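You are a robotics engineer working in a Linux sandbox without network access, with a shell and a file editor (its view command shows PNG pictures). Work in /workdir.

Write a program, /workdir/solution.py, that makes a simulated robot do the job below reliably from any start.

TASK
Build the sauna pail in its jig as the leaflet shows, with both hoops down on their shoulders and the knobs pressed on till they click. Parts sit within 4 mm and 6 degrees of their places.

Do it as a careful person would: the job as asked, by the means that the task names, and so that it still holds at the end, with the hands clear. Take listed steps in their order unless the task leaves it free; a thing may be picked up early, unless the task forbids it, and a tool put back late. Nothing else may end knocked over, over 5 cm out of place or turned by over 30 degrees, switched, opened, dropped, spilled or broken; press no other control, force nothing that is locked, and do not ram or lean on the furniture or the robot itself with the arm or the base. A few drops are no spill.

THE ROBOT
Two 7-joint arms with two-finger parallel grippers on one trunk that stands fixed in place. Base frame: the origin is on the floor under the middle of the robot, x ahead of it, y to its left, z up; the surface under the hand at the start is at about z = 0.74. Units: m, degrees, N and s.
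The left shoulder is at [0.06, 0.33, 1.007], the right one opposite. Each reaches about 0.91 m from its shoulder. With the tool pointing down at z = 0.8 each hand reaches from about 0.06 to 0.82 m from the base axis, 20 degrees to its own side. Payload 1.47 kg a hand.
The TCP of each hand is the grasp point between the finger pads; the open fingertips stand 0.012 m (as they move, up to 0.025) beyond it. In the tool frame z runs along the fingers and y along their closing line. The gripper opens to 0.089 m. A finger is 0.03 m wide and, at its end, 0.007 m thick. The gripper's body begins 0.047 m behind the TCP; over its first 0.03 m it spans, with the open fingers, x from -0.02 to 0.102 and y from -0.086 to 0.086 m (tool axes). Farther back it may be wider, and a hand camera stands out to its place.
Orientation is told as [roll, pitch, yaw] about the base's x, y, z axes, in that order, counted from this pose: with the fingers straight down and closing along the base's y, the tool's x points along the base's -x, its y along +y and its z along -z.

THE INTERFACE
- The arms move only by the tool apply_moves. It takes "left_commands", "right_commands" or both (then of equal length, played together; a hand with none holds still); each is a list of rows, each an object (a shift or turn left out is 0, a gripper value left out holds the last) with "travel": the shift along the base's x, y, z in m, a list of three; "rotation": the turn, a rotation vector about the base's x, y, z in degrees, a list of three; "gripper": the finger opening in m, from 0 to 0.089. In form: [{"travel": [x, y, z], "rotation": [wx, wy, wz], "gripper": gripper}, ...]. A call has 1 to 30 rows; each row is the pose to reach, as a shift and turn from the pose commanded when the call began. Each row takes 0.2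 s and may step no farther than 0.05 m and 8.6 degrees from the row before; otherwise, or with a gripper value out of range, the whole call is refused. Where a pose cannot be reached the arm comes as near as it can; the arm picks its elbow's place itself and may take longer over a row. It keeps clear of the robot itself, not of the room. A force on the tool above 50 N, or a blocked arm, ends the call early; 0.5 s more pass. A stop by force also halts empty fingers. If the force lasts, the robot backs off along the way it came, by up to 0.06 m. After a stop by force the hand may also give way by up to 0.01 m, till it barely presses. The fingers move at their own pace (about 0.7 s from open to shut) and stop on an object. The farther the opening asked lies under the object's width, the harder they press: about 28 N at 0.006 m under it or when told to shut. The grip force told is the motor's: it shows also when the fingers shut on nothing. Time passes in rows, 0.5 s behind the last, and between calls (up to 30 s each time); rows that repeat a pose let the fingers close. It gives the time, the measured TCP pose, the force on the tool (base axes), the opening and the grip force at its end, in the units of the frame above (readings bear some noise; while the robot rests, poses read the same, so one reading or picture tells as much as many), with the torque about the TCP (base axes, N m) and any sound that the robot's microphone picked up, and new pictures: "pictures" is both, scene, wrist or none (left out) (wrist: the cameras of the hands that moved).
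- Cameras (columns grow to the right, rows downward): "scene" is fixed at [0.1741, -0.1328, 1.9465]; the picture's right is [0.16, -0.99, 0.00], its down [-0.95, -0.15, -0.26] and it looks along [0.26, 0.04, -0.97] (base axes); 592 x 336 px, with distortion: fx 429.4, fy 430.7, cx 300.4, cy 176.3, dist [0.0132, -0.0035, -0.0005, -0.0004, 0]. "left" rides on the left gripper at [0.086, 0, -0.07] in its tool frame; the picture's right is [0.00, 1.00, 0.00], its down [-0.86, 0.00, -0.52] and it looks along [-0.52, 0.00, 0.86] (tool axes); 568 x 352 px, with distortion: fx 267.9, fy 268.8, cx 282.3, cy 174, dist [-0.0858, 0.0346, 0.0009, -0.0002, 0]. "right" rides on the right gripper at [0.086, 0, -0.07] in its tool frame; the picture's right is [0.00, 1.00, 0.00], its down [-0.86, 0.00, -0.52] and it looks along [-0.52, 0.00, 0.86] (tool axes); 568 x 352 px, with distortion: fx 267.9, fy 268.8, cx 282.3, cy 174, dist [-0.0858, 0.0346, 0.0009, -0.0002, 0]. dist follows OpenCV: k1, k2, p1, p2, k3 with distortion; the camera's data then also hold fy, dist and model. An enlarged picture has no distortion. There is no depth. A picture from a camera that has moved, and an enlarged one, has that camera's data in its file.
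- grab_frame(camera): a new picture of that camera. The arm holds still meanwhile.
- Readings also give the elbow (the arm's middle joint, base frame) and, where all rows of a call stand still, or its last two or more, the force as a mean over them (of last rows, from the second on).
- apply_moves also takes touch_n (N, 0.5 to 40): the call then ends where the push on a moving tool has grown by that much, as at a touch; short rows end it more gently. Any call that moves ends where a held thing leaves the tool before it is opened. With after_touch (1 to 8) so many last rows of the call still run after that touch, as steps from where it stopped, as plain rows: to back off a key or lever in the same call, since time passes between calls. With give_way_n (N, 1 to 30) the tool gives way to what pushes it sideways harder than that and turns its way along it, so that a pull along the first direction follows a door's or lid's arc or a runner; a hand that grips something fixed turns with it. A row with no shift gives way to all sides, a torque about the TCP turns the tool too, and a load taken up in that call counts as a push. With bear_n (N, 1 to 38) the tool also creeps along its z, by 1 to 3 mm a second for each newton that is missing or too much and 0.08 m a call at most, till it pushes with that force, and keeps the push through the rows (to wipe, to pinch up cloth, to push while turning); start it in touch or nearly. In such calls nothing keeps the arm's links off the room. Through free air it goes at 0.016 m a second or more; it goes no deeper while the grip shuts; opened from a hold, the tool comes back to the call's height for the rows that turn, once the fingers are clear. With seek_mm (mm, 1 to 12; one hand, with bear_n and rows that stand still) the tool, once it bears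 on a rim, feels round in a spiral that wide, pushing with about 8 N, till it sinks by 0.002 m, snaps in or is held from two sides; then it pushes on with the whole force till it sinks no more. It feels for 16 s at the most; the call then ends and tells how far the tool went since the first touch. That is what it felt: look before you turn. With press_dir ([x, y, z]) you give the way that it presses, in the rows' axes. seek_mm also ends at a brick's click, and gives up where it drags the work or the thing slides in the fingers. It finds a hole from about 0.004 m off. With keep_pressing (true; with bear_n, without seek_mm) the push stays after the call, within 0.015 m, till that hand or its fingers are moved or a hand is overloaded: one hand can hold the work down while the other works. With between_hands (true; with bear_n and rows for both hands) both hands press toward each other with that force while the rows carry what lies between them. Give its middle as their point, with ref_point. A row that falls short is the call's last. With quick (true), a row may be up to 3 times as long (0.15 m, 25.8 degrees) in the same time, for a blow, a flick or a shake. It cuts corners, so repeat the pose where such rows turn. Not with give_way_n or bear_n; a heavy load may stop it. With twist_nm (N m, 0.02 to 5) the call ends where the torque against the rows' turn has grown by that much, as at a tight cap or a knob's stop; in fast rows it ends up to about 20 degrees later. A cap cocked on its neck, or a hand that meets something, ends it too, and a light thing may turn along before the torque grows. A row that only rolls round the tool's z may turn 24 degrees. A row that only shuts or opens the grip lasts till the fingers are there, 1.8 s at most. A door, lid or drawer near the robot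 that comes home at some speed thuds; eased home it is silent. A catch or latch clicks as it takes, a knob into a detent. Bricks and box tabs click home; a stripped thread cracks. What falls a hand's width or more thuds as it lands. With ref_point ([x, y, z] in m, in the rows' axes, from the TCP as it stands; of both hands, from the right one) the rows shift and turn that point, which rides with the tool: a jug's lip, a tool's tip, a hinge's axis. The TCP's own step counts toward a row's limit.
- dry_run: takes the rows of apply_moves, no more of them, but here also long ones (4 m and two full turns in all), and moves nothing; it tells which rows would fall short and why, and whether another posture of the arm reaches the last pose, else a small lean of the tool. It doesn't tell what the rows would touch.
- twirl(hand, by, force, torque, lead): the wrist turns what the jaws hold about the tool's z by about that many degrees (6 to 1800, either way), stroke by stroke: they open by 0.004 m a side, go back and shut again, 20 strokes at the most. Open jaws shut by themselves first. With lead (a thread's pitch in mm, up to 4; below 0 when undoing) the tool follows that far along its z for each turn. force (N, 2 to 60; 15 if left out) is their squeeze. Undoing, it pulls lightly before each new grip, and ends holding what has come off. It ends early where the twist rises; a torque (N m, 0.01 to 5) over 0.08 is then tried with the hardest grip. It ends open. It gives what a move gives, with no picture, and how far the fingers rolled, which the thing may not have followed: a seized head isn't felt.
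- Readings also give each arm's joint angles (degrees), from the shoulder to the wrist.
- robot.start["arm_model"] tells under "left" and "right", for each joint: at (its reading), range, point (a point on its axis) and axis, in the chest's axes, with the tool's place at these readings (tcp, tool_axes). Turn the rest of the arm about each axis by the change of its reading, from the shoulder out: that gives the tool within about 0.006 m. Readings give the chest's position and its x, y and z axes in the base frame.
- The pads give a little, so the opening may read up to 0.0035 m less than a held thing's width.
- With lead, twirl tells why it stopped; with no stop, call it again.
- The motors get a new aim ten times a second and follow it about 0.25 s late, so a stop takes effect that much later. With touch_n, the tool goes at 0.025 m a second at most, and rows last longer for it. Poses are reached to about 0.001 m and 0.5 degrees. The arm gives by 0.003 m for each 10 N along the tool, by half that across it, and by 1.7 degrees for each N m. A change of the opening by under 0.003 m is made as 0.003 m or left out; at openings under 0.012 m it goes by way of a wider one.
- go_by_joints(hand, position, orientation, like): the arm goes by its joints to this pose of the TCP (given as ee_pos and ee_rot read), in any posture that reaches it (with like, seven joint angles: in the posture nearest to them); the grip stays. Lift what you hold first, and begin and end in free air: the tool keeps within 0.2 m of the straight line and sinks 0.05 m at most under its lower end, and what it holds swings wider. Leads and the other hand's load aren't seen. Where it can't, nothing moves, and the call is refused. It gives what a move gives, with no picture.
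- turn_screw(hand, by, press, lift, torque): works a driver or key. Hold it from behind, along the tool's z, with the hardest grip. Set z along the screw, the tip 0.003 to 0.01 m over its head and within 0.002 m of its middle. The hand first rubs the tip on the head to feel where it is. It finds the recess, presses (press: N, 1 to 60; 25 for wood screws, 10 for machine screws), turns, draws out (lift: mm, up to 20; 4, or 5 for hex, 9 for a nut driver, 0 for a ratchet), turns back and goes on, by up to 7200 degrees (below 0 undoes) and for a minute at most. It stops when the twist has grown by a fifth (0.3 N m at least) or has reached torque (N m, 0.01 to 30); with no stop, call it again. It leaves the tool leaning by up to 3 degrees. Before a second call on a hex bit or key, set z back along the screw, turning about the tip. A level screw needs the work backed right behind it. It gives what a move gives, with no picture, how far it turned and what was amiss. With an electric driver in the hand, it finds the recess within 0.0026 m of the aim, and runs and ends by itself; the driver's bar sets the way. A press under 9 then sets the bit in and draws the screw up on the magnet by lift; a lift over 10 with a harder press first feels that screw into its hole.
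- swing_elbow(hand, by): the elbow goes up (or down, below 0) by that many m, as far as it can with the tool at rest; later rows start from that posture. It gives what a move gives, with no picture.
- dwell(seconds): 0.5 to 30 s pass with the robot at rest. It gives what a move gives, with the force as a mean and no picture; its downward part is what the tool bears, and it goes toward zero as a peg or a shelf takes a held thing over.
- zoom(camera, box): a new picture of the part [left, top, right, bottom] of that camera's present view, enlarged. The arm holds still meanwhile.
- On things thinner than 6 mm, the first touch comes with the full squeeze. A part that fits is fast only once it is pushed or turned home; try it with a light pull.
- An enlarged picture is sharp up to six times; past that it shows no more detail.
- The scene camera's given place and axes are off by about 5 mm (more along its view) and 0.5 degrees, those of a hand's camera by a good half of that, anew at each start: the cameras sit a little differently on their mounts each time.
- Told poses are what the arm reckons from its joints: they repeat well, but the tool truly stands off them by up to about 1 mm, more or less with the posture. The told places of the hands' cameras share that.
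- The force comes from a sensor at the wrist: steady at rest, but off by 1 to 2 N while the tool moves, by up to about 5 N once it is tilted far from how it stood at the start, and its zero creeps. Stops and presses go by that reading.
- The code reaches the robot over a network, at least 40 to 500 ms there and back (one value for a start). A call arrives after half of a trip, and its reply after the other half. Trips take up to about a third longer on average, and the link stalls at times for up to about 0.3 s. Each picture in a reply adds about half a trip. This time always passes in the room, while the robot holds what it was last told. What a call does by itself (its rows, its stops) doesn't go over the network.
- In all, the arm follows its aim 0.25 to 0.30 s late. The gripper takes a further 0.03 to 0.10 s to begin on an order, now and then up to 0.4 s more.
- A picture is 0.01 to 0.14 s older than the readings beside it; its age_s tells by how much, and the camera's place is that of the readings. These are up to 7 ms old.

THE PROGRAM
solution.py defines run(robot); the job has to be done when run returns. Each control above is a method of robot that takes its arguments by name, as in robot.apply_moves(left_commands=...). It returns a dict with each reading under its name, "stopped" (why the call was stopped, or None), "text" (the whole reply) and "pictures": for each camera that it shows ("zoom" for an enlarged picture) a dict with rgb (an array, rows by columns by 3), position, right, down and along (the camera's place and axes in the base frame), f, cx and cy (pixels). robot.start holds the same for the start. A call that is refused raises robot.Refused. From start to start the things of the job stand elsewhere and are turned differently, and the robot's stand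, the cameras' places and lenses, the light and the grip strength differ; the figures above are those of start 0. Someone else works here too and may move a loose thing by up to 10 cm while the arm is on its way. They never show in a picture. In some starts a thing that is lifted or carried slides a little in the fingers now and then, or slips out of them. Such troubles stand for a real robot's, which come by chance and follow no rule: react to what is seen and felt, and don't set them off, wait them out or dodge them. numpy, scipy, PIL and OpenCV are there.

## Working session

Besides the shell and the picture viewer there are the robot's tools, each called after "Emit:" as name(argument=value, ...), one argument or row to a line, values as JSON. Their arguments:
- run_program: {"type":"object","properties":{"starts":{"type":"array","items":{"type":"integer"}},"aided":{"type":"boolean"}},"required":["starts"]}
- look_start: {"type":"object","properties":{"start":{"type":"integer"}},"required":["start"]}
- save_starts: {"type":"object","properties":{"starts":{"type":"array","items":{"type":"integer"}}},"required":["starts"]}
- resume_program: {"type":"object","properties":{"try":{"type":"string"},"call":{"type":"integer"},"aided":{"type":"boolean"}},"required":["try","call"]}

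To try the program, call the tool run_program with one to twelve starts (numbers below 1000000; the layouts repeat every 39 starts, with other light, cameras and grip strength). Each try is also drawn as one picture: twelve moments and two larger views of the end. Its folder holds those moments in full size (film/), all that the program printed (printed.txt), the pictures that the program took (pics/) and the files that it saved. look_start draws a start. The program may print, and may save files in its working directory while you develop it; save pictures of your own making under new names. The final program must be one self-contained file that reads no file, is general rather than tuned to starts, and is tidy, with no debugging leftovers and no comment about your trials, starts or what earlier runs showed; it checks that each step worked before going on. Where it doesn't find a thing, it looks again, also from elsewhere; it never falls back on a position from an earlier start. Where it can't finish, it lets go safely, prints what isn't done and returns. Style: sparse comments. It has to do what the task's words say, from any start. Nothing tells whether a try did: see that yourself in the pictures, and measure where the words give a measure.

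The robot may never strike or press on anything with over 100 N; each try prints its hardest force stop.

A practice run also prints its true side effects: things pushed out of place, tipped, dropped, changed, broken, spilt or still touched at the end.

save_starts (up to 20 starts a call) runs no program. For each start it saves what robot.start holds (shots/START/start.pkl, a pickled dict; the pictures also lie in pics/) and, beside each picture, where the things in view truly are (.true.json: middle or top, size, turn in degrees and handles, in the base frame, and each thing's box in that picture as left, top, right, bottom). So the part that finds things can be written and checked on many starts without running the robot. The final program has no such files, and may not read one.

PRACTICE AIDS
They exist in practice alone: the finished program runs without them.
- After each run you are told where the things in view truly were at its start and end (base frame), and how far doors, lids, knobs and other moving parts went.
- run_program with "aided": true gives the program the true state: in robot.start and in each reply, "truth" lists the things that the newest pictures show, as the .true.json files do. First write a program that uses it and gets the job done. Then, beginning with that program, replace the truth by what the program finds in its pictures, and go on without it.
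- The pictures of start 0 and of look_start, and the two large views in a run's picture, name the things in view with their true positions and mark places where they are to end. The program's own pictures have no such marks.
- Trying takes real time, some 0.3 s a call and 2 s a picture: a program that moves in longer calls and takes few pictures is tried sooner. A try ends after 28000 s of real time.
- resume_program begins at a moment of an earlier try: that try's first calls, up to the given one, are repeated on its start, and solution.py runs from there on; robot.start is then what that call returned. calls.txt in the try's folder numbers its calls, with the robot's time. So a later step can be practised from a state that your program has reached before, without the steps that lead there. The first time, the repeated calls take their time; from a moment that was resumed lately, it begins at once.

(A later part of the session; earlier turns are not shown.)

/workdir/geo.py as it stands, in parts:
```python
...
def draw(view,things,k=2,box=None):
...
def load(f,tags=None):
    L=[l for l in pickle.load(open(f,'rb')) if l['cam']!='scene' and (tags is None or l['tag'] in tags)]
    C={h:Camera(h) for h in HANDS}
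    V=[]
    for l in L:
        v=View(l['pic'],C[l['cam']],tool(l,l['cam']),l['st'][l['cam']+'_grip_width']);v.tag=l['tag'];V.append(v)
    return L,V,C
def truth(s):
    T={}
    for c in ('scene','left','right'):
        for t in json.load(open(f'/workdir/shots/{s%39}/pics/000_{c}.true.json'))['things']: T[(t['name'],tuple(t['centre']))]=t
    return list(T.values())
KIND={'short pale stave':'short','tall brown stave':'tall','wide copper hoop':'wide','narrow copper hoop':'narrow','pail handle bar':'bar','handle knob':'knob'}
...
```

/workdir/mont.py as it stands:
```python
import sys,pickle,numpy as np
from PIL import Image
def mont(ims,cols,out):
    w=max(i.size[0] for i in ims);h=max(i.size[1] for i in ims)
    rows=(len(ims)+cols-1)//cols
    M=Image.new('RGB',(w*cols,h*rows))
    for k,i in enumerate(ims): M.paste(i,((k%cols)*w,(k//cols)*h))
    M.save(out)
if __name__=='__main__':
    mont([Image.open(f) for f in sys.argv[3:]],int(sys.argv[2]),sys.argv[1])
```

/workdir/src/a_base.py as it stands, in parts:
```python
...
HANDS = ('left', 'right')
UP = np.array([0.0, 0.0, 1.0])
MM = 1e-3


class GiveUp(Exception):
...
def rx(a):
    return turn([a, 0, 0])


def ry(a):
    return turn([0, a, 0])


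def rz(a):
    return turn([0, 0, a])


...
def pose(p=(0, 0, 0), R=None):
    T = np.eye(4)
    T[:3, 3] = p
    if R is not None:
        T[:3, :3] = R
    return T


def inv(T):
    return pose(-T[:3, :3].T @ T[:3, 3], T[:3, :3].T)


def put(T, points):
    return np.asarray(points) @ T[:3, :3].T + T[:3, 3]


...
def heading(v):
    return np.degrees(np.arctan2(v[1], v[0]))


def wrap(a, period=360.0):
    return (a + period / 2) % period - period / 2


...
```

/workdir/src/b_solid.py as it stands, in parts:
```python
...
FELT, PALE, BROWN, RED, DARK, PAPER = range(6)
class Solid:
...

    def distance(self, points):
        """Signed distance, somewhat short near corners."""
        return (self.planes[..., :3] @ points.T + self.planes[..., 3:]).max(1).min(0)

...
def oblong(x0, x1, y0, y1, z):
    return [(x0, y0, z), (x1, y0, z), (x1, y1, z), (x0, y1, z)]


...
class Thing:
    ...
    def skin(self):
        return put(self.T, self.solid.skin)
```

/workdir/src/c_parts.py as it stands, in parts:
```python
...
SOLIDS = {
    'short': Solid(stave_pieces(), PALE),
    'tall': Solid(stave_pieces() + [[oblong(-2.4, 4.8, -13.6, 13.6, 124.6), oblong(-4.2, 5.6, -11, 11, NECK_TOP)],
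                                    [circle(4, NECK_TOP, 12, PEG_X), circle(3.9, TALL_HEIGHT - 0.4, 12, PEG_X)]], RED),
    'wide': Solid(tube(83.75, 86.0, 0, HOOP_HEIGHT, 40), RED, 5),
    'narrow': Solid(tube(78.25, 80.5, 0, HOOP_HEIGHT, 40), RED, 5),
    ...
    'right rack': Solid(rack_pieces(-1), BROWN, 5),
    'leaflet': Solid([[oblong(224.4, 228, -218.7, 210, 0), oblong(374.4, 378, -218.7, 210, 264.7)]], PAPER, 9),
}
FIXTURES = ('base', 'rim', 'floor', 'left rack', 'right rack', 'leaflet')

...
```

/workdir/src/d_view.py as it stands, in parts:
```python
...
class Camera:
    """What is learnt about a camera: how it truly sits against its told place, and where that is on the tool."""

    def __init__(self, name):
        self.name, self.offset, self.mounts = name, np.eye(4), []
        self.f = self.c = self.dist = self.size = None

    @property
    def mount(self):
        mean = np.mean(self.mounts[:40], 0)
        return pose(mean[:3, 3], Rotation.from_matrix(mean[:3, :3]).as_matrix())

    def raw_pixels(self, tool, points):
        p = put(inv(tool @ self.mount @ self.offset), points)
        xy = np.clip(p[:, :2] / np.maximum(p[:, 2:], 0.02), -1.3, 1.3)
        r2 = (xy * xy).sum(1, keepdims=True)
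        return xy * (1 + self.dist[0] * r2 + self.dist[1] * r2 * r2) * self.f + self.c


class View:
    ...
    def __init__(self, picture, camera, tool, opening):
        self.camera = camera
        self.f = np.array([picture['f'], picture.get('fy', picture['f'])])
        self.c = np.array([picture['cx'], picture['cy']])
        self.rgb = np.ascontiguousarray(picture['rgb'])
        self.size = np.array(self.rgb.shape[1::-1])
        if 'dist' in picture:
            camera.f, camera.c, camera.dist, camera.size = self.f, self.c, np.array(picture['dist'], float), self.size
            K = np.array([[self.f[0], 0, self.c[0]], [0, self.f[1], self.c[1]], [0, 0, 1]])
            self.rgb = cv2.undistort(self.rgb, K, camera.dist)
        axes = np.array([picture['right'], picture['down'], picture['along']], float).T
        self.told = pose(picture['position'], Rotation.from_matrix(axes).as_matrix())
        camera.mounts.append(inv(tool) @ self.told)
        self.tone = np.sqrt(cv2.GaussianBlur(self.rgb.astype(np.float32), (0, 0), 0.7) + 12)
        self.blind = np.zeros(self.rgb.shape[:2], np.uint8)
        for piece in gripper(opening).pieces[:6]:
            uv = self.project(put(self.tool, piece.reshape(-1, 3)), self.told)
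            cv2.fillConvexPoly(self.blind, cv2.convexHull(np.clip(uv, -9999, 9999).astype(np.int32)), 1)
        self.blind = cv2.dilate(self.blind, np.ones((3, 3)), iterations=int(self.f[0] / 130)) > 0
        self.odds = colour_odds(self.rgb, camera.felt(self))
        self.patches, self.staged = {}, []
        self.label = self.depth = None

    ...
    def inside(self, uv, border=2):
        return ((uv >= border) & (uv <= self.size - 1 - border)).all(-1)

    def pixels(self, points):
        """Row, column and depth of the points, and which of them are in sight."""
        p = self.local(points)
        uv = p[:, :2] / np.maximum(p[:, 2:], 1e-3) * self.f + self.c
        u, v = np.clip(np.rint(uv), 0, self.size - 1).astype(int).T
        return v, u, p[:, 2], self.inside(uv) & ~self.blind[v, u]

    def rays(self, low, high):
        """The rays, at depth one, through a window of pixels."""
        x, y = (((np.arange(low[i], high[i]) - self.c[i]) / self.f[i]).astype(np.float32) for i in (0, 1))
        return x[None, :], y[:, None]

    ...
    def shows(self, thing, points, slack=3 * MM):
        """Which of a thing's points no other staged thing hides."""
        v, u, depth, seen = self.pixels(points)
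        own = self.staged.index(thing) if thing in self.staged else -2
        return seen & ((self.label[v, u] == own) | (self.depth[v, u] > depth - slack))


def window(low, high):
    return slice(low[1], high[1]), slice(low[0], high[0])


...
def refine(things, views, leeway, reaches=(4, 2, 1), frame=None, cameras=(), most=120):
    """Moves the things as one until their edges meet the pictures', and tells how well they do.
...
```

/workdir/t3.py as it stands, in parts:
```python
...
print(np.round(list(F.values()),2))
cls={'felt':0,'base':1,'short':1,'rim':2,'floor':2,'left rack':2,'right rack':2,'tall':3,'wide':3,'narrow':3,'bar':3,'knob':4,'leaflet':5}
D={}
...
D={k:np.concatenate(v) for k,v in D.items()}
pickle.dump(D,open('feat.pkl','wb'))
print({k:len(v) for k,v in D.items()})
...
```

View /workdir/v/a.png

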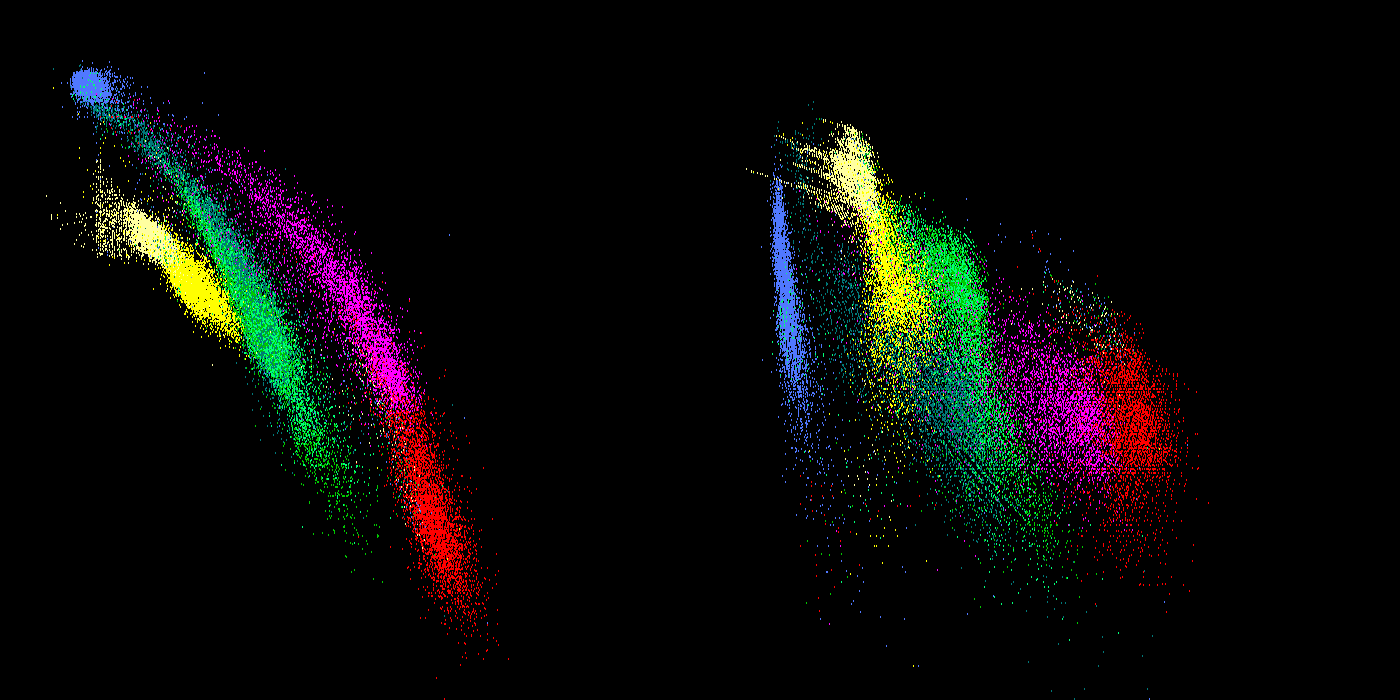

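```bash
cd /workdir && cat > train.py <<'E'
import pickle,numpy as np
D=pickle.load(open('feat.pkl','rb'));rng=np.random.default_rng(0)
def sub(k,n): return D[k][rng.integers(len(D[k]),size=n)] if k in D else np.zeros((0,3))
def em(X,K,it=60):
    o=np.argsort(X[:,2]-X[:,0]);R=np.zeros((len(X),K))
    for k,i in enumerate(np.array_split(o,K)): R[i,k]=1
    U=np.ones((len(X),K))
    for _ in range(it):
        P=[];out=[]
        for k in range(K):
            w=R[:,k]*U[:,k];m=w@X/w.sum();S=((X-m).T*w)@(X-m)/R[:,k].sum()+np.diag([.012,.012,.08])**2
            d=((X-m)@np.linalg.inv(S)*(X-m)).sum(1);U[:,k]=9/(6+d)
            P.append(R[:,k].mean()/np.sqrt(np.linalg.det(S))*(1+d/6)**-4.5);out.append((R[:,k].mean(),m,S))
        P=np.array(P).T;R=P/P.sum(1,keepdims=True)
    return out
felt=sub('felt',20000);felt=felt[(felt[:,0]<0.15)&(felt[:,1]>-0.12)]
pale=np.r_[sub('short',14000),sub('base',6000)];pale=pale[(pale[:,0]<0.33)&(pale[:,1]<-0.08)]
if 'lying' in D: a=sub('lying',5000);pale=np.r_[pale,a[(a[:,0]<.3)&(a[:,2]>-.3)]]
brown=np.r_[sub('rim',6000),sub('left rack',4000),sub('right rack',4000),sub('floor',3000)];brown=brown[(brown[:,0]>0.1)&(brown[:,0]<0.5)]
red=np.r_[sub('tall',8000),sub('wide',3000),sub('narrow',3000),sub('bar',5000)];red=red[red[:,0]>0.28]
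knob=sub('knob',5000) if 'knob' in D else rng.normal([.3,-.15,-1],[.09,.06,.35],(3000,3))
paper=sub('leaflet',9000) if 'leaflet' in D else rng.normal([.08,-.1,.3],[.03,.03,.3],(3000,3))
knob=knob[knob[:,0]>.1];paper=paper[(paper[:,1]>-.2)&(paper[:,2]>-.7)]
rows=[]
for name,X,K,w in (('FELT',felt,2,1.5),('PALE',pale,3,1),('BROWN',brown,3,1),('RED',red,3,.7),('DARK',knob,1,.15),('PAPER',paper,1,.25)):
    for p,m,S in em(X,K):
        sd=np.sqrt(np.diag(S));C=S/np.outer(sd,sd)
        rows.append(f"    ({name}, {p*w:.2f}, ({m[0]:.3f}, {m[1]:.3f}, {m[2]:.2f}), ({sd[0]:.3f}, {sd[1]:.3f}, {sd[2]:.2f}), ({C[0,1]:.2f}, {C[0,2]:.2f}, {C[1,2]:.2f})),")
print('\n'.join(rows))
open('src/c_tints.py','w').write('''

# ---------------------------------------------------------------- colours

# Log red/green, blue/green and green, less the felt's: class, share, mean, spread, correlations.
TINTS = (
'''+'\n'.join(rows)+'''
)
TINT_LOW, TINT_STEP, TINT_BINS = np.float32([-0.3, -1.1, -2.6]), np.float32([0.015, 0.015, 0.1]), (90, 90, 40)


@functools.cache
def tint_table():
    cells = TINT_LOW + np.indices(TINT_BINS).reshape(3, -1).T * TINT_STEP
    odds = np.zeros((6, len(cells)))
    for colour, share, mean, spread_, (a, b, c) in TINTS:
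        C = np.array([[1, a, b], [a, 1, c], [b, c, 1]])
        z = (cells - mean) / spread_
        far = (z @ np.linalg.inv(C) * z).sum(1)
        odds[colour] += share / np.prod(spread_) / np.sqrt(np.linalg.det(C)) * (1 + far / 6) ** -4.5
    return (255 * odds / odds.sum(0)).astype(np.uint8)


def tints(rgb):
    logs = np.log(np.asarray(rgb, np.float32) + 8)
    return np.stack([logs[..., 0] - logs[..., 1], logs[..., 2] - logs[..., 1], logs[..., 1]], -1)


def colour_odds(rgb, felt):
    """For each class of colour, how likely (0 to 255) each pixel belongs to it."""
    cell = np.rint((tints(rgb) - felt - TINT_LOW) / TINT_STEP).astype(np.int32)
    return tint_table().take(np.ravel_multi_index(np.moveaxis(cell, -1, 0), TINT_BINS, mode='clip'), 1)
''')
E
python train.py && python - <<'E'
p=open('/workdir/src/d_view.py').read()
p=p.replace("        self.odds = colour_odds(self.rgb, camera.felt(self))\n","""        if 'dist' in picture and len(camera.swatches) < 10:
            v, u, _, seen = self.pixels(grid((0.3, 0.75), (-0.55, 0.55), TABLE, 0.01).reshape(-1, 3))
            camera.swatches.append(tints(self.rgb[v[seen], u[seen]]))
""")
p=p.replace("""    @property
    def T(self):
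        return self.told @ self.camera.offset
""","""    @functools.cached_property
    def odds(self):
        return colour_odds(cv2.GaussianBlur(self.rgb.astype(np.float32), (0, 0), 0.6), self.camera.felt)

    @property
    def T(self):
        return self.told @ self.camera.offset
""")
p=p.replace("self.name, self.offset, self.mounts = name, np.eye(4), []","self.name, self.offset, self.mounts, self.swatches = name, np.eye(4), [], []")
p=p.replace("    def raw_pixels(self",'''    @property
    def felt(self):
        """The tint of the table's felt, the bluest thing on it."""
        swatches = np.concatenate(self.swatches)
        blue = swatches[:, 1] - swatches[:, 0]
        return np.median(swatches[blue > np.percentile(blue, 62)], 0)

    def raw_pixels(self''')
p=p.replace("def window(low, high):",'''def grid(xs, ys, z, step):
    x, y = np.meshgrid(np.arange(*xs, step), np.arange(*ys, step), indexing='ij')
    return np.stack([x, y, np.full_like(x, z)], -1)


def window(low, high):''')
open('/workdir/src/d_view.py','w').write(p)
a=open('/workdir/src/a_base.py').read()
open('/workdir/src/a_base.py','w').write(a.replace("MM = 1e-3\n","MM = 1e-3\nTABLE = 0.74\n"))
E
cat > t4.py <<'E'
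exec(open('geo.py').read())
pal=np.array([(60,80,140),(255,255,120),(40,160,40),(255,0,0),(255,0,255),(255,255,255)],float)
ims=[]
for s,i in ((5,6),(16,0),(33,14),(4,20)):
    L,V,C=load(f'runs/009_start{s}/log.pkl',('over','survey','jig'));V=[v for v in V if v.tag!='over']
    t=time.time();o=V[i].odds;print(time.time()-t,[c.felt.round(2) for c in C.values()])
    ims+=[Image.fromarray(V[i].rgb),Image.fromarray((np.einsum('cij,ck->ijk',o/255,pal)).astype(np.uint8))]
mont(ims,2,'v/a.png')
E
python t4.py
```

```text
    (FELT, 0.01, (0.084, -0.073, -0.73), (0.037, 0.026, 0.67), (-0.10, -0.67, 0.09)),
    (FELT, 1.49, (0.012, -0.007, -0.23), (0.019, 0.017, 0.29), (-0.18, -0.54, 0.24)),
    (PALE, 0.08, (0.181, -0.314, -0.45), (0.027, 0.037, 0.27), (-0.53, -0.05, -0.29)),
    (PALE, 0.57, (0.193, -0.345, -0.15), (0.032, 0.034, 0.22), (-0.63, -0.40, 0.11)),
    (PALE, 0.35, (0.123, -0.268, 0.35), (0.031, 0.029, 0.15), (-0.63, -0.29, 0.22)),
    (BROWN, 0.38, (0.331, -0.455, -0.85), (0.048, 0.098, 0.27), (-0.85, -0.55, 0.47)),
    (BROWN, 0.13, (0.214, -0.233, -0.46), (0.054, 0.072, 0.34), (-0.90, -0.42, 0.31)),
    (BROWN, 0.49, (0.284, -0.384, -0.17), (0.042, 0.071, 0.21), (-0.83, -0.57, 0.41)),
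    (RED, 0.34, (0.590, -0.732, -0.86), (0.032, 0.070, 0.22), (-0.66, -0.16, 0.11)),
    (RED, 0.28, (0.497, -0.463, -0.82), (0.047, 0.085, 0.20), (-0.82, -0.29, 0.23)),
    (RED, 0.08, (0.371, -0.278, -0.60), (0.047, 0.060, 0.24), (-0.65, -0.30, 0.04)),
    (DARK, 0.15, (0.304, -0.151, -1.01), (0.082, 0.056, 0.33), (0.00, -0.00, 0.00)),
    (PAPER, 0.25, (0.079, -0.100, 0.30), (0.030, 0.031, 0.29), (-0.01, 0.00, -0.00)),
0.23848772048950195 [array([-0.04,  0.08,  4.91], dtype=float32), array([-0.03,  0.06,  5.02], dtype=float32)]
0.0074481964111328125 [array([-0.02,  0.08,  5.04], dtype=float32), array([-0.05,  0.06,  4.95], dtype=float32)]
0.010881662368774414 [array([-0.05,  0.  ,  4.85], dtype=float32), array([ 0.06, -0.05,  4.91], dtype=float32)]
0.00713801383972168 [array([ 0.  , -0.01,  4.8 ], dtype=float32), array([ 0.02, -0.01,  4.79], dtype=float32)]
```

View /workdir/v/a.png

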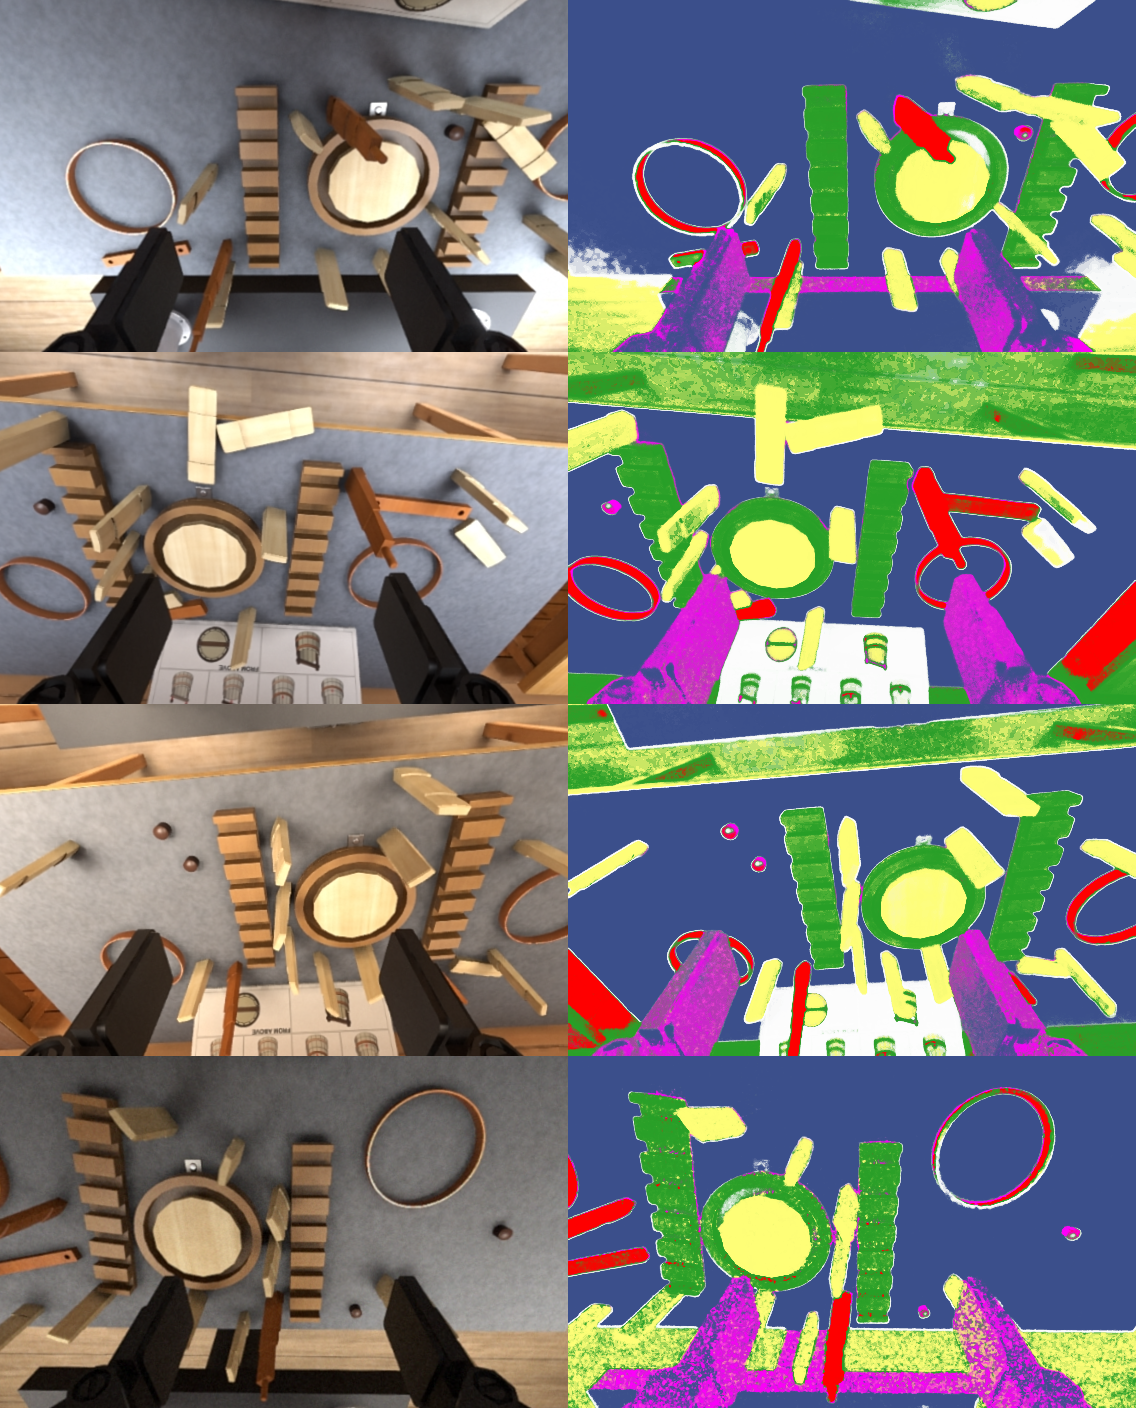

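```bash
cd /workdir && cat > src/e_scene.py <<'E'


# ---------------------------------------------------------------- finding things

KIT = {'short': 12, 'tall': 2, 'wide': 1, 'narrow': 1, 'bar': 1, 'knob': 2}
STAVES, HOOPS = ('short', 'tall'), ('wide', 'narrow')
FREE = (5, 5, 5, 6, 6, 6)
VOXEL = 0.004
HALF_TURNS = (np.eye(3), rz(180), rx(180), ry(180))


def top_view(views, points, colour):
    """The mean odds of a colour at these points, over the views that have them in sight."""
    total, count = np.zeros(points.shape[:-1]).ravel(), 0.05
    for view in views:
        v, u, _, seen = view.pixels(points.reshape(-1, 3))
        total, count = total + view.odds[colour][v, u] / 255 * seen, count + seen
    return (total / count).reshape(points.shape[:-1]).astype(np.float32)


def nearest_views(thing, views, count):
    points = thing.skin()[::20]
    worth = [view.shows(thing, points).mean() * np.sqrt(view.f[0]) / np.linalg.norm(view.T[:3, 3] - thing.middle)
             for view in views]
    return [views[i] for i in np.argsort(worth)[::-1][:count] if worth[i] > 0]


def flipped(thing, R):
    middle = thing.solid.middle
    return Thing(thing.kind, thing.T @ pose(middle - R @ middle, R))


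def tilt(T):
    return np.degrees(np.arccos(np.clip(T[2, 2], -1, 1)))


def levelled(T):
    return pose(T[:3, 3], rz(heading(T[:2, 0] + [T[1, 1], -T[0, 1]])))


class Scene:
    """Where the jig, the racks, the leaflet, the table and the parts are."""

    def __init__(self):
        self.jig, self.outline = None, None
        self.fixtures, self.built, self.loose = [], [], []
        self.random = np.random.default_rng(1)

    @property
    def things(self):
        return self.fixtures + self.built + self.loose

    @property
    def table(self):
        return self.jig[2, 3]

    def stage(self, views):
        return [view.stage(self.things) for view in views]

    def find_jig(self, views):
        """A pale disc in a brown ring, between two brown racks."""
        points = grid((0.1, 0.95), (-0.6, 0.6), TABLE + 0.029, 0.004)
        r = np.hypot(*np.mgrid[-25:26, -25:26]) * 4
        disc, ring = (np.float32(mask / mask.sum()) for mask in (r < 64, (r > 73) & (r < 98)))
        score = np.minimum(cv2.filter2D(top_view(views, points, PALE), -1, disc),
                           cv2.filter2D(top_view(views, points, BROWN), -1, ring))
        if score.max() < 0.45:
            return False
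        middle = np.r_[points.reshape(-1, 3)[score.argmax(), :2], TABLE]
        racks = np.concatenate([SOLIDS[side + ' rack'].skin[::25] for side in HANDS])
        poses = [pose(middle, rz(yaw)) for yaw in range(-80, 81, 2)]
        self.jig = poses[top_view(views, np.array([put(T, racks) for T in poses]), BROWN).mean(1).argmax()]
        self.fixtures = [Thing(kind, self.jig) for kind in JIG]
        self.fit_jig(views, (12, 8, 5), ())
        return True

    def fit_jig(self, views, reaches, cameras):
        fitted = [thing for thing in self.fixtures if thing.kind in JIG and thing.kind != 'floor']
        refine(fitted, self.stage(views), (10, 10, 0.5, 0, 0, 3), reaches, self.jig, cameras, 100)
        self.jig = fitted[0].T
        for thing in self.fixtures[:len(JIG)]:
            thing.T = self.jig

    def find_table(self, views):
        points = grid((0.0, 1.3), (-1.2, 1.2), self.table, 0.008)
        felt = ndimage.binary_opening(top_view(views, points, FELT) > 0.62, iterations=2)
        labels, _ = ndimage.label(felt)
        sizes = np.bincount(labels.ravel())
        large = np.flatnonzero(sizes[1:] > 0.15 * sizes[1:].max()) + 1
        self.outline = ConvexHull(points[np.isin(labels, large)][:, :2]).equations

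    def inset(self, points):
        """How far inside the table's edge these points are."""
        return -(np.asarray(points)[..., :2] @ self.outline[:, :2].T + self.outline[:, 2]).max(-1)

    def find_leaflet(self, views):
        """A leaning white sheet beyond the jig."""
        s, t = (a.ravel() for a in np.meshgrid(np.arange(-0.17, 0.6, 0.06), np.arange(-0.27, 0.28, 0.02)))
        points = s[:, None] * SOLIDS['leaflet'].corners[4] * [1, 0, 1] + t[:, None] * [0, 1, 0]
        points[:, 2] = np.maximum(points[:, 2], 0)
        sign = np.where((s > 0) & (np.abs(t) < 0.214), 1.0, -1.5)
        best, self.fixtures = self.jig @ pose([0.26, 0, 0]), self.fixtures[:len(JIG)]
        for dx, dy, yaw in ((0.02, 0.04, 0), (0.005, 0.01, 4), (0.002, 0.003, 1)):
            poses = [best @ pose([i * dx, j * dy, 0], rz(k * yaw))
                     for i, j, k in itertools.product(range(-5, 6), range(-5, 6), range(-2, 3) if yaw else [0])]
            best = poses[(top_view(views, np.array([put(T, points) for T in poses]), PAPER) @ sign).argmax()]
        self.fixtures.append(Thing('leaflet', best))

    def evidence(self, view):
        """Per pixel, how much better a pale, red or dark thing would account for it than the staged things do."""
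        x, y = view.rays((0, 0), view.size)
        ray = np.stack(np.broadcast_arrays(x[:, ::4], y[::4], 1.0), -1) @ view.T[:3, :3].T
        ground = view.T[:3, 3] + ray * ((self.table - view.T[2, 3]) / np.minimum(ray[..., 2:], -1e-3))
        on_table = cv2.resize(np.uint8(self.inset(ground) > 0.004), view.size, interpolation=cv2.INTER_NEAREST)
        expected = np.array([thing.solid.colour for thing in view.staged] + [FELT], np.uint8)[view.label]
        expected[(view.label < 0) & (on_table == 0)] = PAPER
        odds = view.odds * np.float32(1 / 255)
        fitting = [odds[FELT], odds[PALE], odds[BROWN] + 0.3 * odds[DARK], odds[RED], odds[DARK] + odds[RED],
                   np.maximum(odds[PAPER] + odds[FELT], 0.6)]
        fit = np.max([cv2.dilate(np.uint8(expected == c), None) * fitting[c] for c in range(6)], 0)
        fit = np.maximum(fit, odds[FELT])
        gains = [np.log((mine + 0.05) / (fit + 0.05))
                 for mine in (odds[PALE], cv2.dilate(odds[RED], None), odds[DARK] + 0.3 * odds[RED])]
        return {colour: np.minimum(gain, 2 * gain) for colour, gain in zip((PALE, RED, DARK), gains)}

    def volumes(self, views):
        """The mean evidence for each colour in a grid of voxels over the table."""
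        origin, shape = self.jig[:3, 3] + [-0.34, -0.66, VOXEL / 2], (175, 330, 52)
        total, count = np.zeros((shape[2], *shape[:2], 3), np.float32), np.full((shape[2], *shape[:2]), 1.5, np.float32)
        i, j = np.indices(shape[:2], np.float32)
        for view in self.stage(views):
            limit = np.where(view.blind, 0, np.minimum(view.depth, 9)).astype(np.float32)
            layers = cv2.merge([*self.evidence(view).values(), limit])
            K = np.array([[view.f[0], 0, view.c[0]], [0, view.f[1], view.c[1]], [0, 0, 1]])
            P = K @ inv(view.T)[:3]
            for k in range(shape[2]):
                H = np.c_[P[:, 1] * VOXEL, P[:, 0] * VOXEL, P @ [*origin + UP * k * VOXEL, 1]]
                layer = cv2.warpPerspective(layers, H, shape[1::-1], flags=cv2.WARP_INVERSE_MAP | cv2.INTER_NEAREST)
                depth = np.float32(H[2, 0]) * j + np.float32(H[2, 1]) * i + np.float32(H[2, 2])
                seen = (depth > 0.05) & (depth < layer[..., 3])
                total[k] += layer[..., :3] * seen[..., None]
                count[k] += seen
        return {colour: Volume(origin, (total[..., n] / count).transpose(1, 2, 0))
                for n, colour in enumerate((PALE, RED, DARK))}

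    def missing(self):
        kinds = [thing.kind for thing in self.built + self.loose]
        return [kind for kind, count in KIT.items() for _ in range(count - kinds.count(kind))]

    def find_parts(self, views):
        """Adds the parts that these views show and that aren't known yet."""
        for _ in range(3):
            before = len(self.loose)
            for colour, volume in self.volumes(views).items():
                for _ in range(24):
                    kinds = [kind for kind in KIT if kind in self.missing() and SOLIDS[kind].colour == colour]
                    seed = volume.seed() if kinds else None
                    if seed is None:
                        break
                    thing = self.part_at(seed, kinds, volume, views)
                    volume.clear(thing or Thing('knob', pose(seed - 0.009 * UP)), 0.003 if thing else 0.008, not thing)
                    if thing:
                        self.loose.append(thing)
                        self.stage(views)
            if not self.missing() or len(self.loose) == before:
                break

    def part_at(self, seed, kinds, volume, views):
        """The part that best accounts for the evidence around this point, if any does."""
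        guesses = []
        for kind in kinds:
            score, T = volume.search(kind, volume.guesses(kind, seed, self.table, self.random), self.random)
            turns = HALF_TURNS if kind in STAVES else HALF_TURNS[:1]
            guesses += [(*volume.search(kind, flipped(Thing(kind, T), R).T[None], self.random, 0.4), kind) for R in turns]
        found = []
        for score, T, kind in guesses:
            if score > max(0.15, 0.8 * max(g[0] for g in guesses if g[2] == kind) - 0.15):
                thing = Thing(kind, T)
                near = nearest_views(thing, views, 8)
                found.append((self.settle(thing, near, (6, 4, 2.5, 1.5)), score, thing))
        if not found:
            return None
        quality, score, thing = max(found, key=lambda f: f[0])
        print('   ', [(f[2].kind, round(f[0], 2), round(f[1], 2), round(tilt(f[2].T))) for f in found])  # DEV
        crowded = any(thing.solid.distance(put(inv(thing.T), other.skin())).min() < -0.0045 for other in self.things)
        return thing if quality > 0.16 and not crowded else None

    def settle(self, thing, views, reaches):
        """Fits a loose part to the views; one that all but stands on the table is stood on it."""
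        if thing.kind not in STAVES and thing.T[2, 2] < -0.7:
            thing.T = flipped(thing, rx(180)).T
        quality = refine([thing], views, FREE, reaches)
        if tilt(thing.T) < (25 if thing.kind == 'knob' else 2.5) and abs(thing.T[2, 3] - self.table) < 0.004:
            middle, thing.T = thing.middle, levelled(thing.T)
            thing.T[:3, 3] += np.r_[(middle - thing.middle)[:2], self.table - thing.T[2, 3]]
            quality = refine([thing], views, (3, 3, 0.2, 0, 0, 5), reaches[-2:])
        return quality


class Volume:
    """Evidence for one colour, voxel by voxel."""

    def __init__(self, origin, values):
        self.origin, self.values = origin, np.ascontiguousarray(np.maximum(values, -1.5))
        self.cells = np.argwhere(self.values > 0.5)
        self.density = ndimage.uniform_filter(np.maximum(self.values, 0), 3)[tuple(self.cells.T)]

    def seed(self):
        if len(self.cells) and self.density.max() > 0.3:
            return self.origin + self.cells[self.density.argmax()] * VOXEL

    def clear(self, thing, margin, seeds_only):
        points = put(inv(thing.T), self.origin + self.cells * VOXEL)
        near = np.flatnonzero(np.linalg.norm(points - thing.solid.middle, axis=1) < thing.solid.radius + 0.02)
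        distance = thing.solid.distance(points[near])
        self.density[near[distance < margin + 0.004]] = 0
        if not seeds_only:
            self.values[tuple(self.cells[near[distance < margin]].T)] = -0.5

    def score(self, points, poses):
        cells = (poses[:, :3, :3] @ points.T + (poses[:, :3, 3] - self.origin)[..., None]) / VOXEL
        cells = np.rint(cells).astype(np.int32).transpose(1, 0, 2)
        values = self.values.take(np.ravel_multi_index(cells, self.values.shape, mode='clip'))
        return np.where(cells[2] < 0, -1.5, values).mean(1)

    def guesses(self, kind, seed, table, random, n=3000):
        """Poses through the seed: a third standing on the table, a third lying flat, a third any way."""
        core = SOLIDS[kind].core
        poses = np.tile(np.eye(4), (n, 1, 1))
        angles = np.c_[random.choice([0, 90, 180], n), np.full(n, 90 * (kind in STAVES)), random.uniform(0, 360, n)]
        angles[::3, :2] = 0
        angles[1::3, :2] = random.uniform(0, 360, (n // 3, 2)) if kind not in HOOPS else random.normal(0, 8, (n // 3, 2))
        poses[:, :3, :3] = Rotation.from_euler('zyz', angles * [1, 1, 1], degrees=True).as_matrix()
        poses[:, :3, 3] = seed - np.einsum('nij,nj->ni', poses[:, :3, :3], core[random.integers(len(core), size=n)])
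        poses[::3, 2, 3] = table
        return poses

    def search(self, kind, poses, random, boldness=1.0):
        """The best score and pose that a random search from these poses finds."""
        solid = SOLIDS[kind]
        scores = self.score(solid.core[::3], poses)
        for size in boldness * np.array([1, 0.8, 0.6, 0.45, 0.3, 0.2, 0.15]):
            parents = np.repeat(poses[np.argsort(scores)[-10:]], 40 if len(poses) > 1 else 400, 0)
            steps = np.tile(np.eye(4), (len(parents), 1, 1))
            angles = random.normal(0, size, (len(parents), 3)) * ([8, 8, 25] if kind in STAVES else [8, 6, 8])
            steps[:, :3, :3] = Rotation.from_rotvec(angles, degrees=True).as_matrix()
            steps[:, :3, 3] = random.normal(0, 0.006 * size, (len(parents), 3))
            steps[:, :3, 3] += solid.middle - steps[:, :3, :3] @ solid.middle
            steps[::40] = np.eye(4)
            poses = parents @ steps
            scores = self.score(solid.core, poses)
        return scores.max(), poses[scores.argmax()]
E
python - <<'E'
b=open('/workdir/src/b_solid.py').read()
b=b.replace('''    def distance(self, points):''','''    @functools.cached_property
    def core(self):
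        """Points spread through the inside."""
        points = np.random.default_rng(0).uniform(self.corners.min(0), self.corners.max(0), (8000, 3))
        return points[self.distance(points) < -0.6 * MM][:180]

    def distance(self, points):''')
open('/workdir/src/b_solid.py','w').write(b)
p=open('/workdir/src/c_parts.py').read()
p=p.replace("[[oblong(224.4, 228, -218.7, 210, 0), oblong(374.4, 378, -218.7, 210, 264.7)]]","[[oblong(0, 4, -214, 214, 0), oblong(150, 154, -214, 214, 265)]]")
p=p.replace("FIXTURES = ('base', 'rim', 'floor', 'left rack', 'right rack', 'leaflet')","JIG = ('base', 'rim', 'floor', 'left rack', 'right rack')")
open('/workdir/src/c_parts.py','w').write(p)
E
cat > t5.py <<'E'
exec(open('geo.py').read())
def detect(f,s,show=None,quiet=True):
    L,V,C=load(f,('over','survey','jig'));S=Scene();t0=time.time()
    ov=[v for v in V if v.tag=='over'];sv=[v for v in V if v.tag=='survey'];cv=[v for v in V if v.tag!='over']
    assert S.find_jig(ov)
    S.fit_jig(cv,(6,4,3),list(C.values()));S.fit_jig(cv,(2,1.5),list(C.values()));t1=time.time()
    S.find_table(sv);S.find_leaflet(sv);t2=time.time()
    if quiet:
        import io,contextlib
        with contextlib.redirect_stdout(io.StringIO()): S.find_parts(sv)
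    else: S.find_parts(sv)
    t3=time.time()
    S.fit_jig(cv,(1.5,1),list(C.values()))
    lf=inv(S.jig)@S.fixtures[-1].T
    print(s,'t',np.diff([t0,t1,t2,t3]).round(1),'jig',(S.jig[:3,3]/MM).round(1),'leaf',(lf[:2,3]/MM).round(),round(heading(lf[:,0])),'edge',round(float(S.inset(S.jig[:3,3])),3),'missing',S.missing())
    errs=[]
    for t in truth(s):
        k=KIND[t['name']];c=[x for x in S.loose if x.kind==k]
        if not c: continue
        x=min(c,key=lambda x:np.linalg.norm(x.middle-t['centre']));d=np.linalg.norm(x.middle-t['centre'])/MM
        dy=wrap(heading(x.T[:,0])-t['yaw']) if k in STAVES and t['tilt']==0 else 0
        if d>3 or abs(dy)>3 or abs(tilt(x.T)-t['tilt'])>2.5: print('   BAD',k,t['centre'],t['yaw'],t['tilt'],'d',round(d,1),'dyaw',round(dy),'tilt',round(tilt(x.T),1))
        errs.append((d,abs(dy)))
    print('   median err',np.median(errs,0).round(2),[ (x.kind,round(tilt(x.T))) for x in S.loose if tilt(x.T)>0.5])
    if show: mont([draw(v,S.things,1.5) for v in S.stage([sv[i] for i in show])],2,'v/a.png')
    return S,V,C
if __name__=='__main__':
    for s in map(int,sys.argv[1:]): detect(glob.glob(f'runs/009_start{s}/log.pkl')[0],s,(0,4,5,8,12,13) if len(sys.argv)==2 else None,len(sys.argv)>2)
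E
python t5.py 16
```

```text
    [('short', np.float64(0.37), np.float32(2.04), 0), ('short', np.float64(0.26), np.float32(2.01), 7), ('short', np.float64(0.3), np.float32(1.75), 176), ('short', np.float64(0.22), np.float32(1.78), 179)]
    [('short', np.float64(0.45), np.float32(2.4), 88), ('short', np.float64(0.39), np.float32(2.39), 96), ('short', np.float64(0.36), np.float32(2.35), 82), ('short', np.float64(0.33), np.float32(2.34), 88)]
    [('short', np.float64(0.43), np.float32(2.47), 0), ('short', np.float64(0.26), np.float32(2.45), 7), ('short', np.float64(0.26), np.float32(2.3), 172), ('short', np.float64(0.18), np.float32(2.33), 179)]
    [('short', np.float64(0.31), np.float32(2.53), 95), ('short', np.float64(0.47), np.float32(2.53), 88), ('short', np.float64(0.26), np.float32(2.51), 89), ('short', np.float64(0.32), np.float32(2.51), 84)]
    [('short', np.float64(0.4), np.float32(2.39), 0), ('short', np.float64(0.29), np.float32(2.38), 7), ('short', np.float64(0.27), np.float32(2.3), 172), ('short', np.float64(0.2), np.float32(2.31), 177)]
    [('short', np.float64(0.46), np.float32(2.51), 0), ('short', np.float64(0.28), np.float32(2.51), 7), ('short', np.float64(0.3), np.float32(2.49), 172), ('short', np.float64(0.21), np.float32(2.48), 177)]
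    [('short', np.float64(0.43), np.float32(2.2), 0), ('short', np.float64(0.34), np.float32(2.19), 7), ('short', np.float64(0.26), np.float32(2.08), 171), ('short', np.float64(0.26), np.float32(2.1), 179)]
    [('short', np.float64(0.13), np.float32(2.31), 102), ('short', np.float64(0.16), np.float32(2.29), 101), ('short', np.float64(0.19), np.float32(2.28), 80), ('short', np.float64(0.2), np.float32(2.28), 91)]
    [('short', np.float64(0.39), np.float32(2.49), 0), ('short', np.float64(0.27), np.float32(2.49), 6), ('short', np.float64(0.24), np.float32(2.46), 173), ('short', np.float64(0.19), np.float32(2.46), 177)]
    [('short', np.float64(0.29), np.float32(2.04), 6), ('short', np.float64(0.4), np.float32(1.98), 0), ('short', np.float64(0.2), np.float32(1.78), 177), ('short', np.float64(0.29), np.float32(1.88), 171)]
    [('short', np.float64(0.11), np.float32(2.15), 103), ('short', np.float64(0.08), np.float32(2.15), 91), ('short', np.float64(0.06), np.float32(2.09), 92), ('short', np.float64(0.08), np.float32(2.1), 85)]
    [('short', np.float64(0.07), np.float32(2.13), 83), ('short', np.float64(0.1), np.float32(2.14), 96), ('short', np.float64(0.06), np.float32(2.09), 91), ('short', np.float64(0.05), np.float32(2.06), 98)]
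    [('short', np.float64(0.08), np.float32(2.08), 87), ('short', np.float64(0.06), np.float32(2.09), 89), ('short', np.float64(0.08), np.float32(2.13), 85), ('short', np.float64(0.1), np.float32(2.15), 104)]
    [('short', np.float64(0.04), np.float32(1.94), 73), ('short', np.float64(0.04), np.float32(1.94), 82), ('short', np.float64(0.07), np.float32(1.98), 109), ('short', np.float64(0.04), np.float32(1.96), 108)]
    [('short', np.float64(0.08), np.float32(1.92), 42), ('short', np.float64(0.1), np.float32(1.92), 46), ('short', np.float64(0.07), np.float32(1.91), 125), ('short', np.float64(0.05), np.float32(1.8), 131)]
    [('short', np.float64(0.1), np.float32(2.15), 95), ('short', np.float64(0.06), np.float32(2.13), 91), ('short', np.float64(0.05), np.float32(2.06), 95), ('short', np.float64(0.06), np.float32(2.08), 93)]
    [('short', np.float64(0.39), np.float32(1.69), 89), ('short', np.float64(0.38), np.float32(1.66), 100), ('short', np.float64(0.34), np.float32(1.6), 82), ('short', np.float64(0.3), np.float32(1.63), 86)]
    [('short', np.float64(0.04), np.float32(1.94), 81), ('short', np.float64(0.04), np.float32(1.94), 80), ('short', np.float64(0.04), np.float32(1.94), 108), ('short', np.float64(0.05), np.float32(1.95), 100)]
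    [('short', np.float64(0.38), np.float32(1.66), 100), ('short', np.float64(0.48), np.float32(1.71), 88), ('short', np.float64(0.31), np.float32(1.63), 86), ('short', np.float64(0.24), np.float32(1.59), 83)]
    [('short', np.float64(0.48), np.float32(1.72), 88), ('short', np.float64(0.38), np.float32(1.65), 99), ('short', np.float64(0.27), np.float32(1.58), 83), ('short', np.float64(0.31), np.float32(1.61), 86)]
    [('tall', np.float64(0.33), np.float32(2.57), 93), ('tall', np.float64(0.31), np.float32(2.59), 88), ('tall', np.float64(0.18), np.float32(2.22), 88), ('tall', np.float64(0.18), np.float32(2.25), 86), ('wide', np.float64(0.06), np.float32(0.58), 0), ('narrow', np.float64(0.06), np.float32(0.67), 1), ('bar', np.float64(0.28), np.float32(2.6), 7)]
    [('tall', np.float64(0.45), np.float32(2.62), 0), ('tall', np.float64(0.35), np.float32(2.62), 6), ('tall', np.float64(0.16), np.float32(2.27), 171), ('tall', np.float64(0.18), np.float32(2.29), 174), ('wide', np.float64(0.05), np.float32(0.73), 11), ('narrow', np.float64(0.05), np.float32(0.75), 10), ('bar', np.float64(0.25), np.float32(2.61), 92)]
    [('wide', np.float64(0.05), np.float32(0.49), 7), ('narrow', np.float64(0.05), np.float32(0.61), 8), ('bar', np.float64(0.48), np.float32(2.34), 0)]
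    [('wide', np.float64(0.05), np.float32(0.18), 2), ('narrow', np.float64(0.03), np.float32(0.19), 13)]
    [('wide', np.float64(0.03), np.float32(0.35), 14), ('narrow', np.float64(0.03), np.float32(0.43), 5)]
    [('narrow', np.float64(0.03), np.float32(0.17), 13)]
    [('wide', np.float64(0.03), np.float32(0.25), 7), ('narrow', np.float64(0.03), np.float32(0.45), 12)]
    [('narrow', np.float64(0.04), np.float32(0.16), 10)]
    [('wide', np.float64(0.03), np.float32(0.21), 9), ('narrow', np.float64(0.03), np.float32(0.4), 5)]
    [('wide', np.float64(0.17), np.float32(0.74), 4), ('narrow', np.float64(0.33), np.float32(2.36), 0)]
    [('wide', np.float64(0.3), np.float32(2.31), 0)]
    [('knob', np.float64(0.54), np.float32(1.85), 0)]
    [('knob', np.float64(0.33), np.float32(1.53), 143)]
16 t [ 2.5  0.7 10.9] jig [580.5  20.  741.3] leaf [209. 103.] 0 edge 0.468 missing []
   BAD short [0.367, 0.112, 0.749] -75.0 88 d 31.6 dyaw 0 tilt 91.0
   BAD short [0.416, 0.408, 0.802] 157.0 0 d 286.6 dyaw -168 tilt 0.0
   BAD short [0.532, 0.496, 0.749] -127.0 88 d 368.8 dyaw 0 tilt 0.0
   median err [1.78 0.07] [('short', 88), ('short', 88), ('short', 91), ('short', 88), ('short', 88), ('tall', 93), ('knob', 143)]
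```

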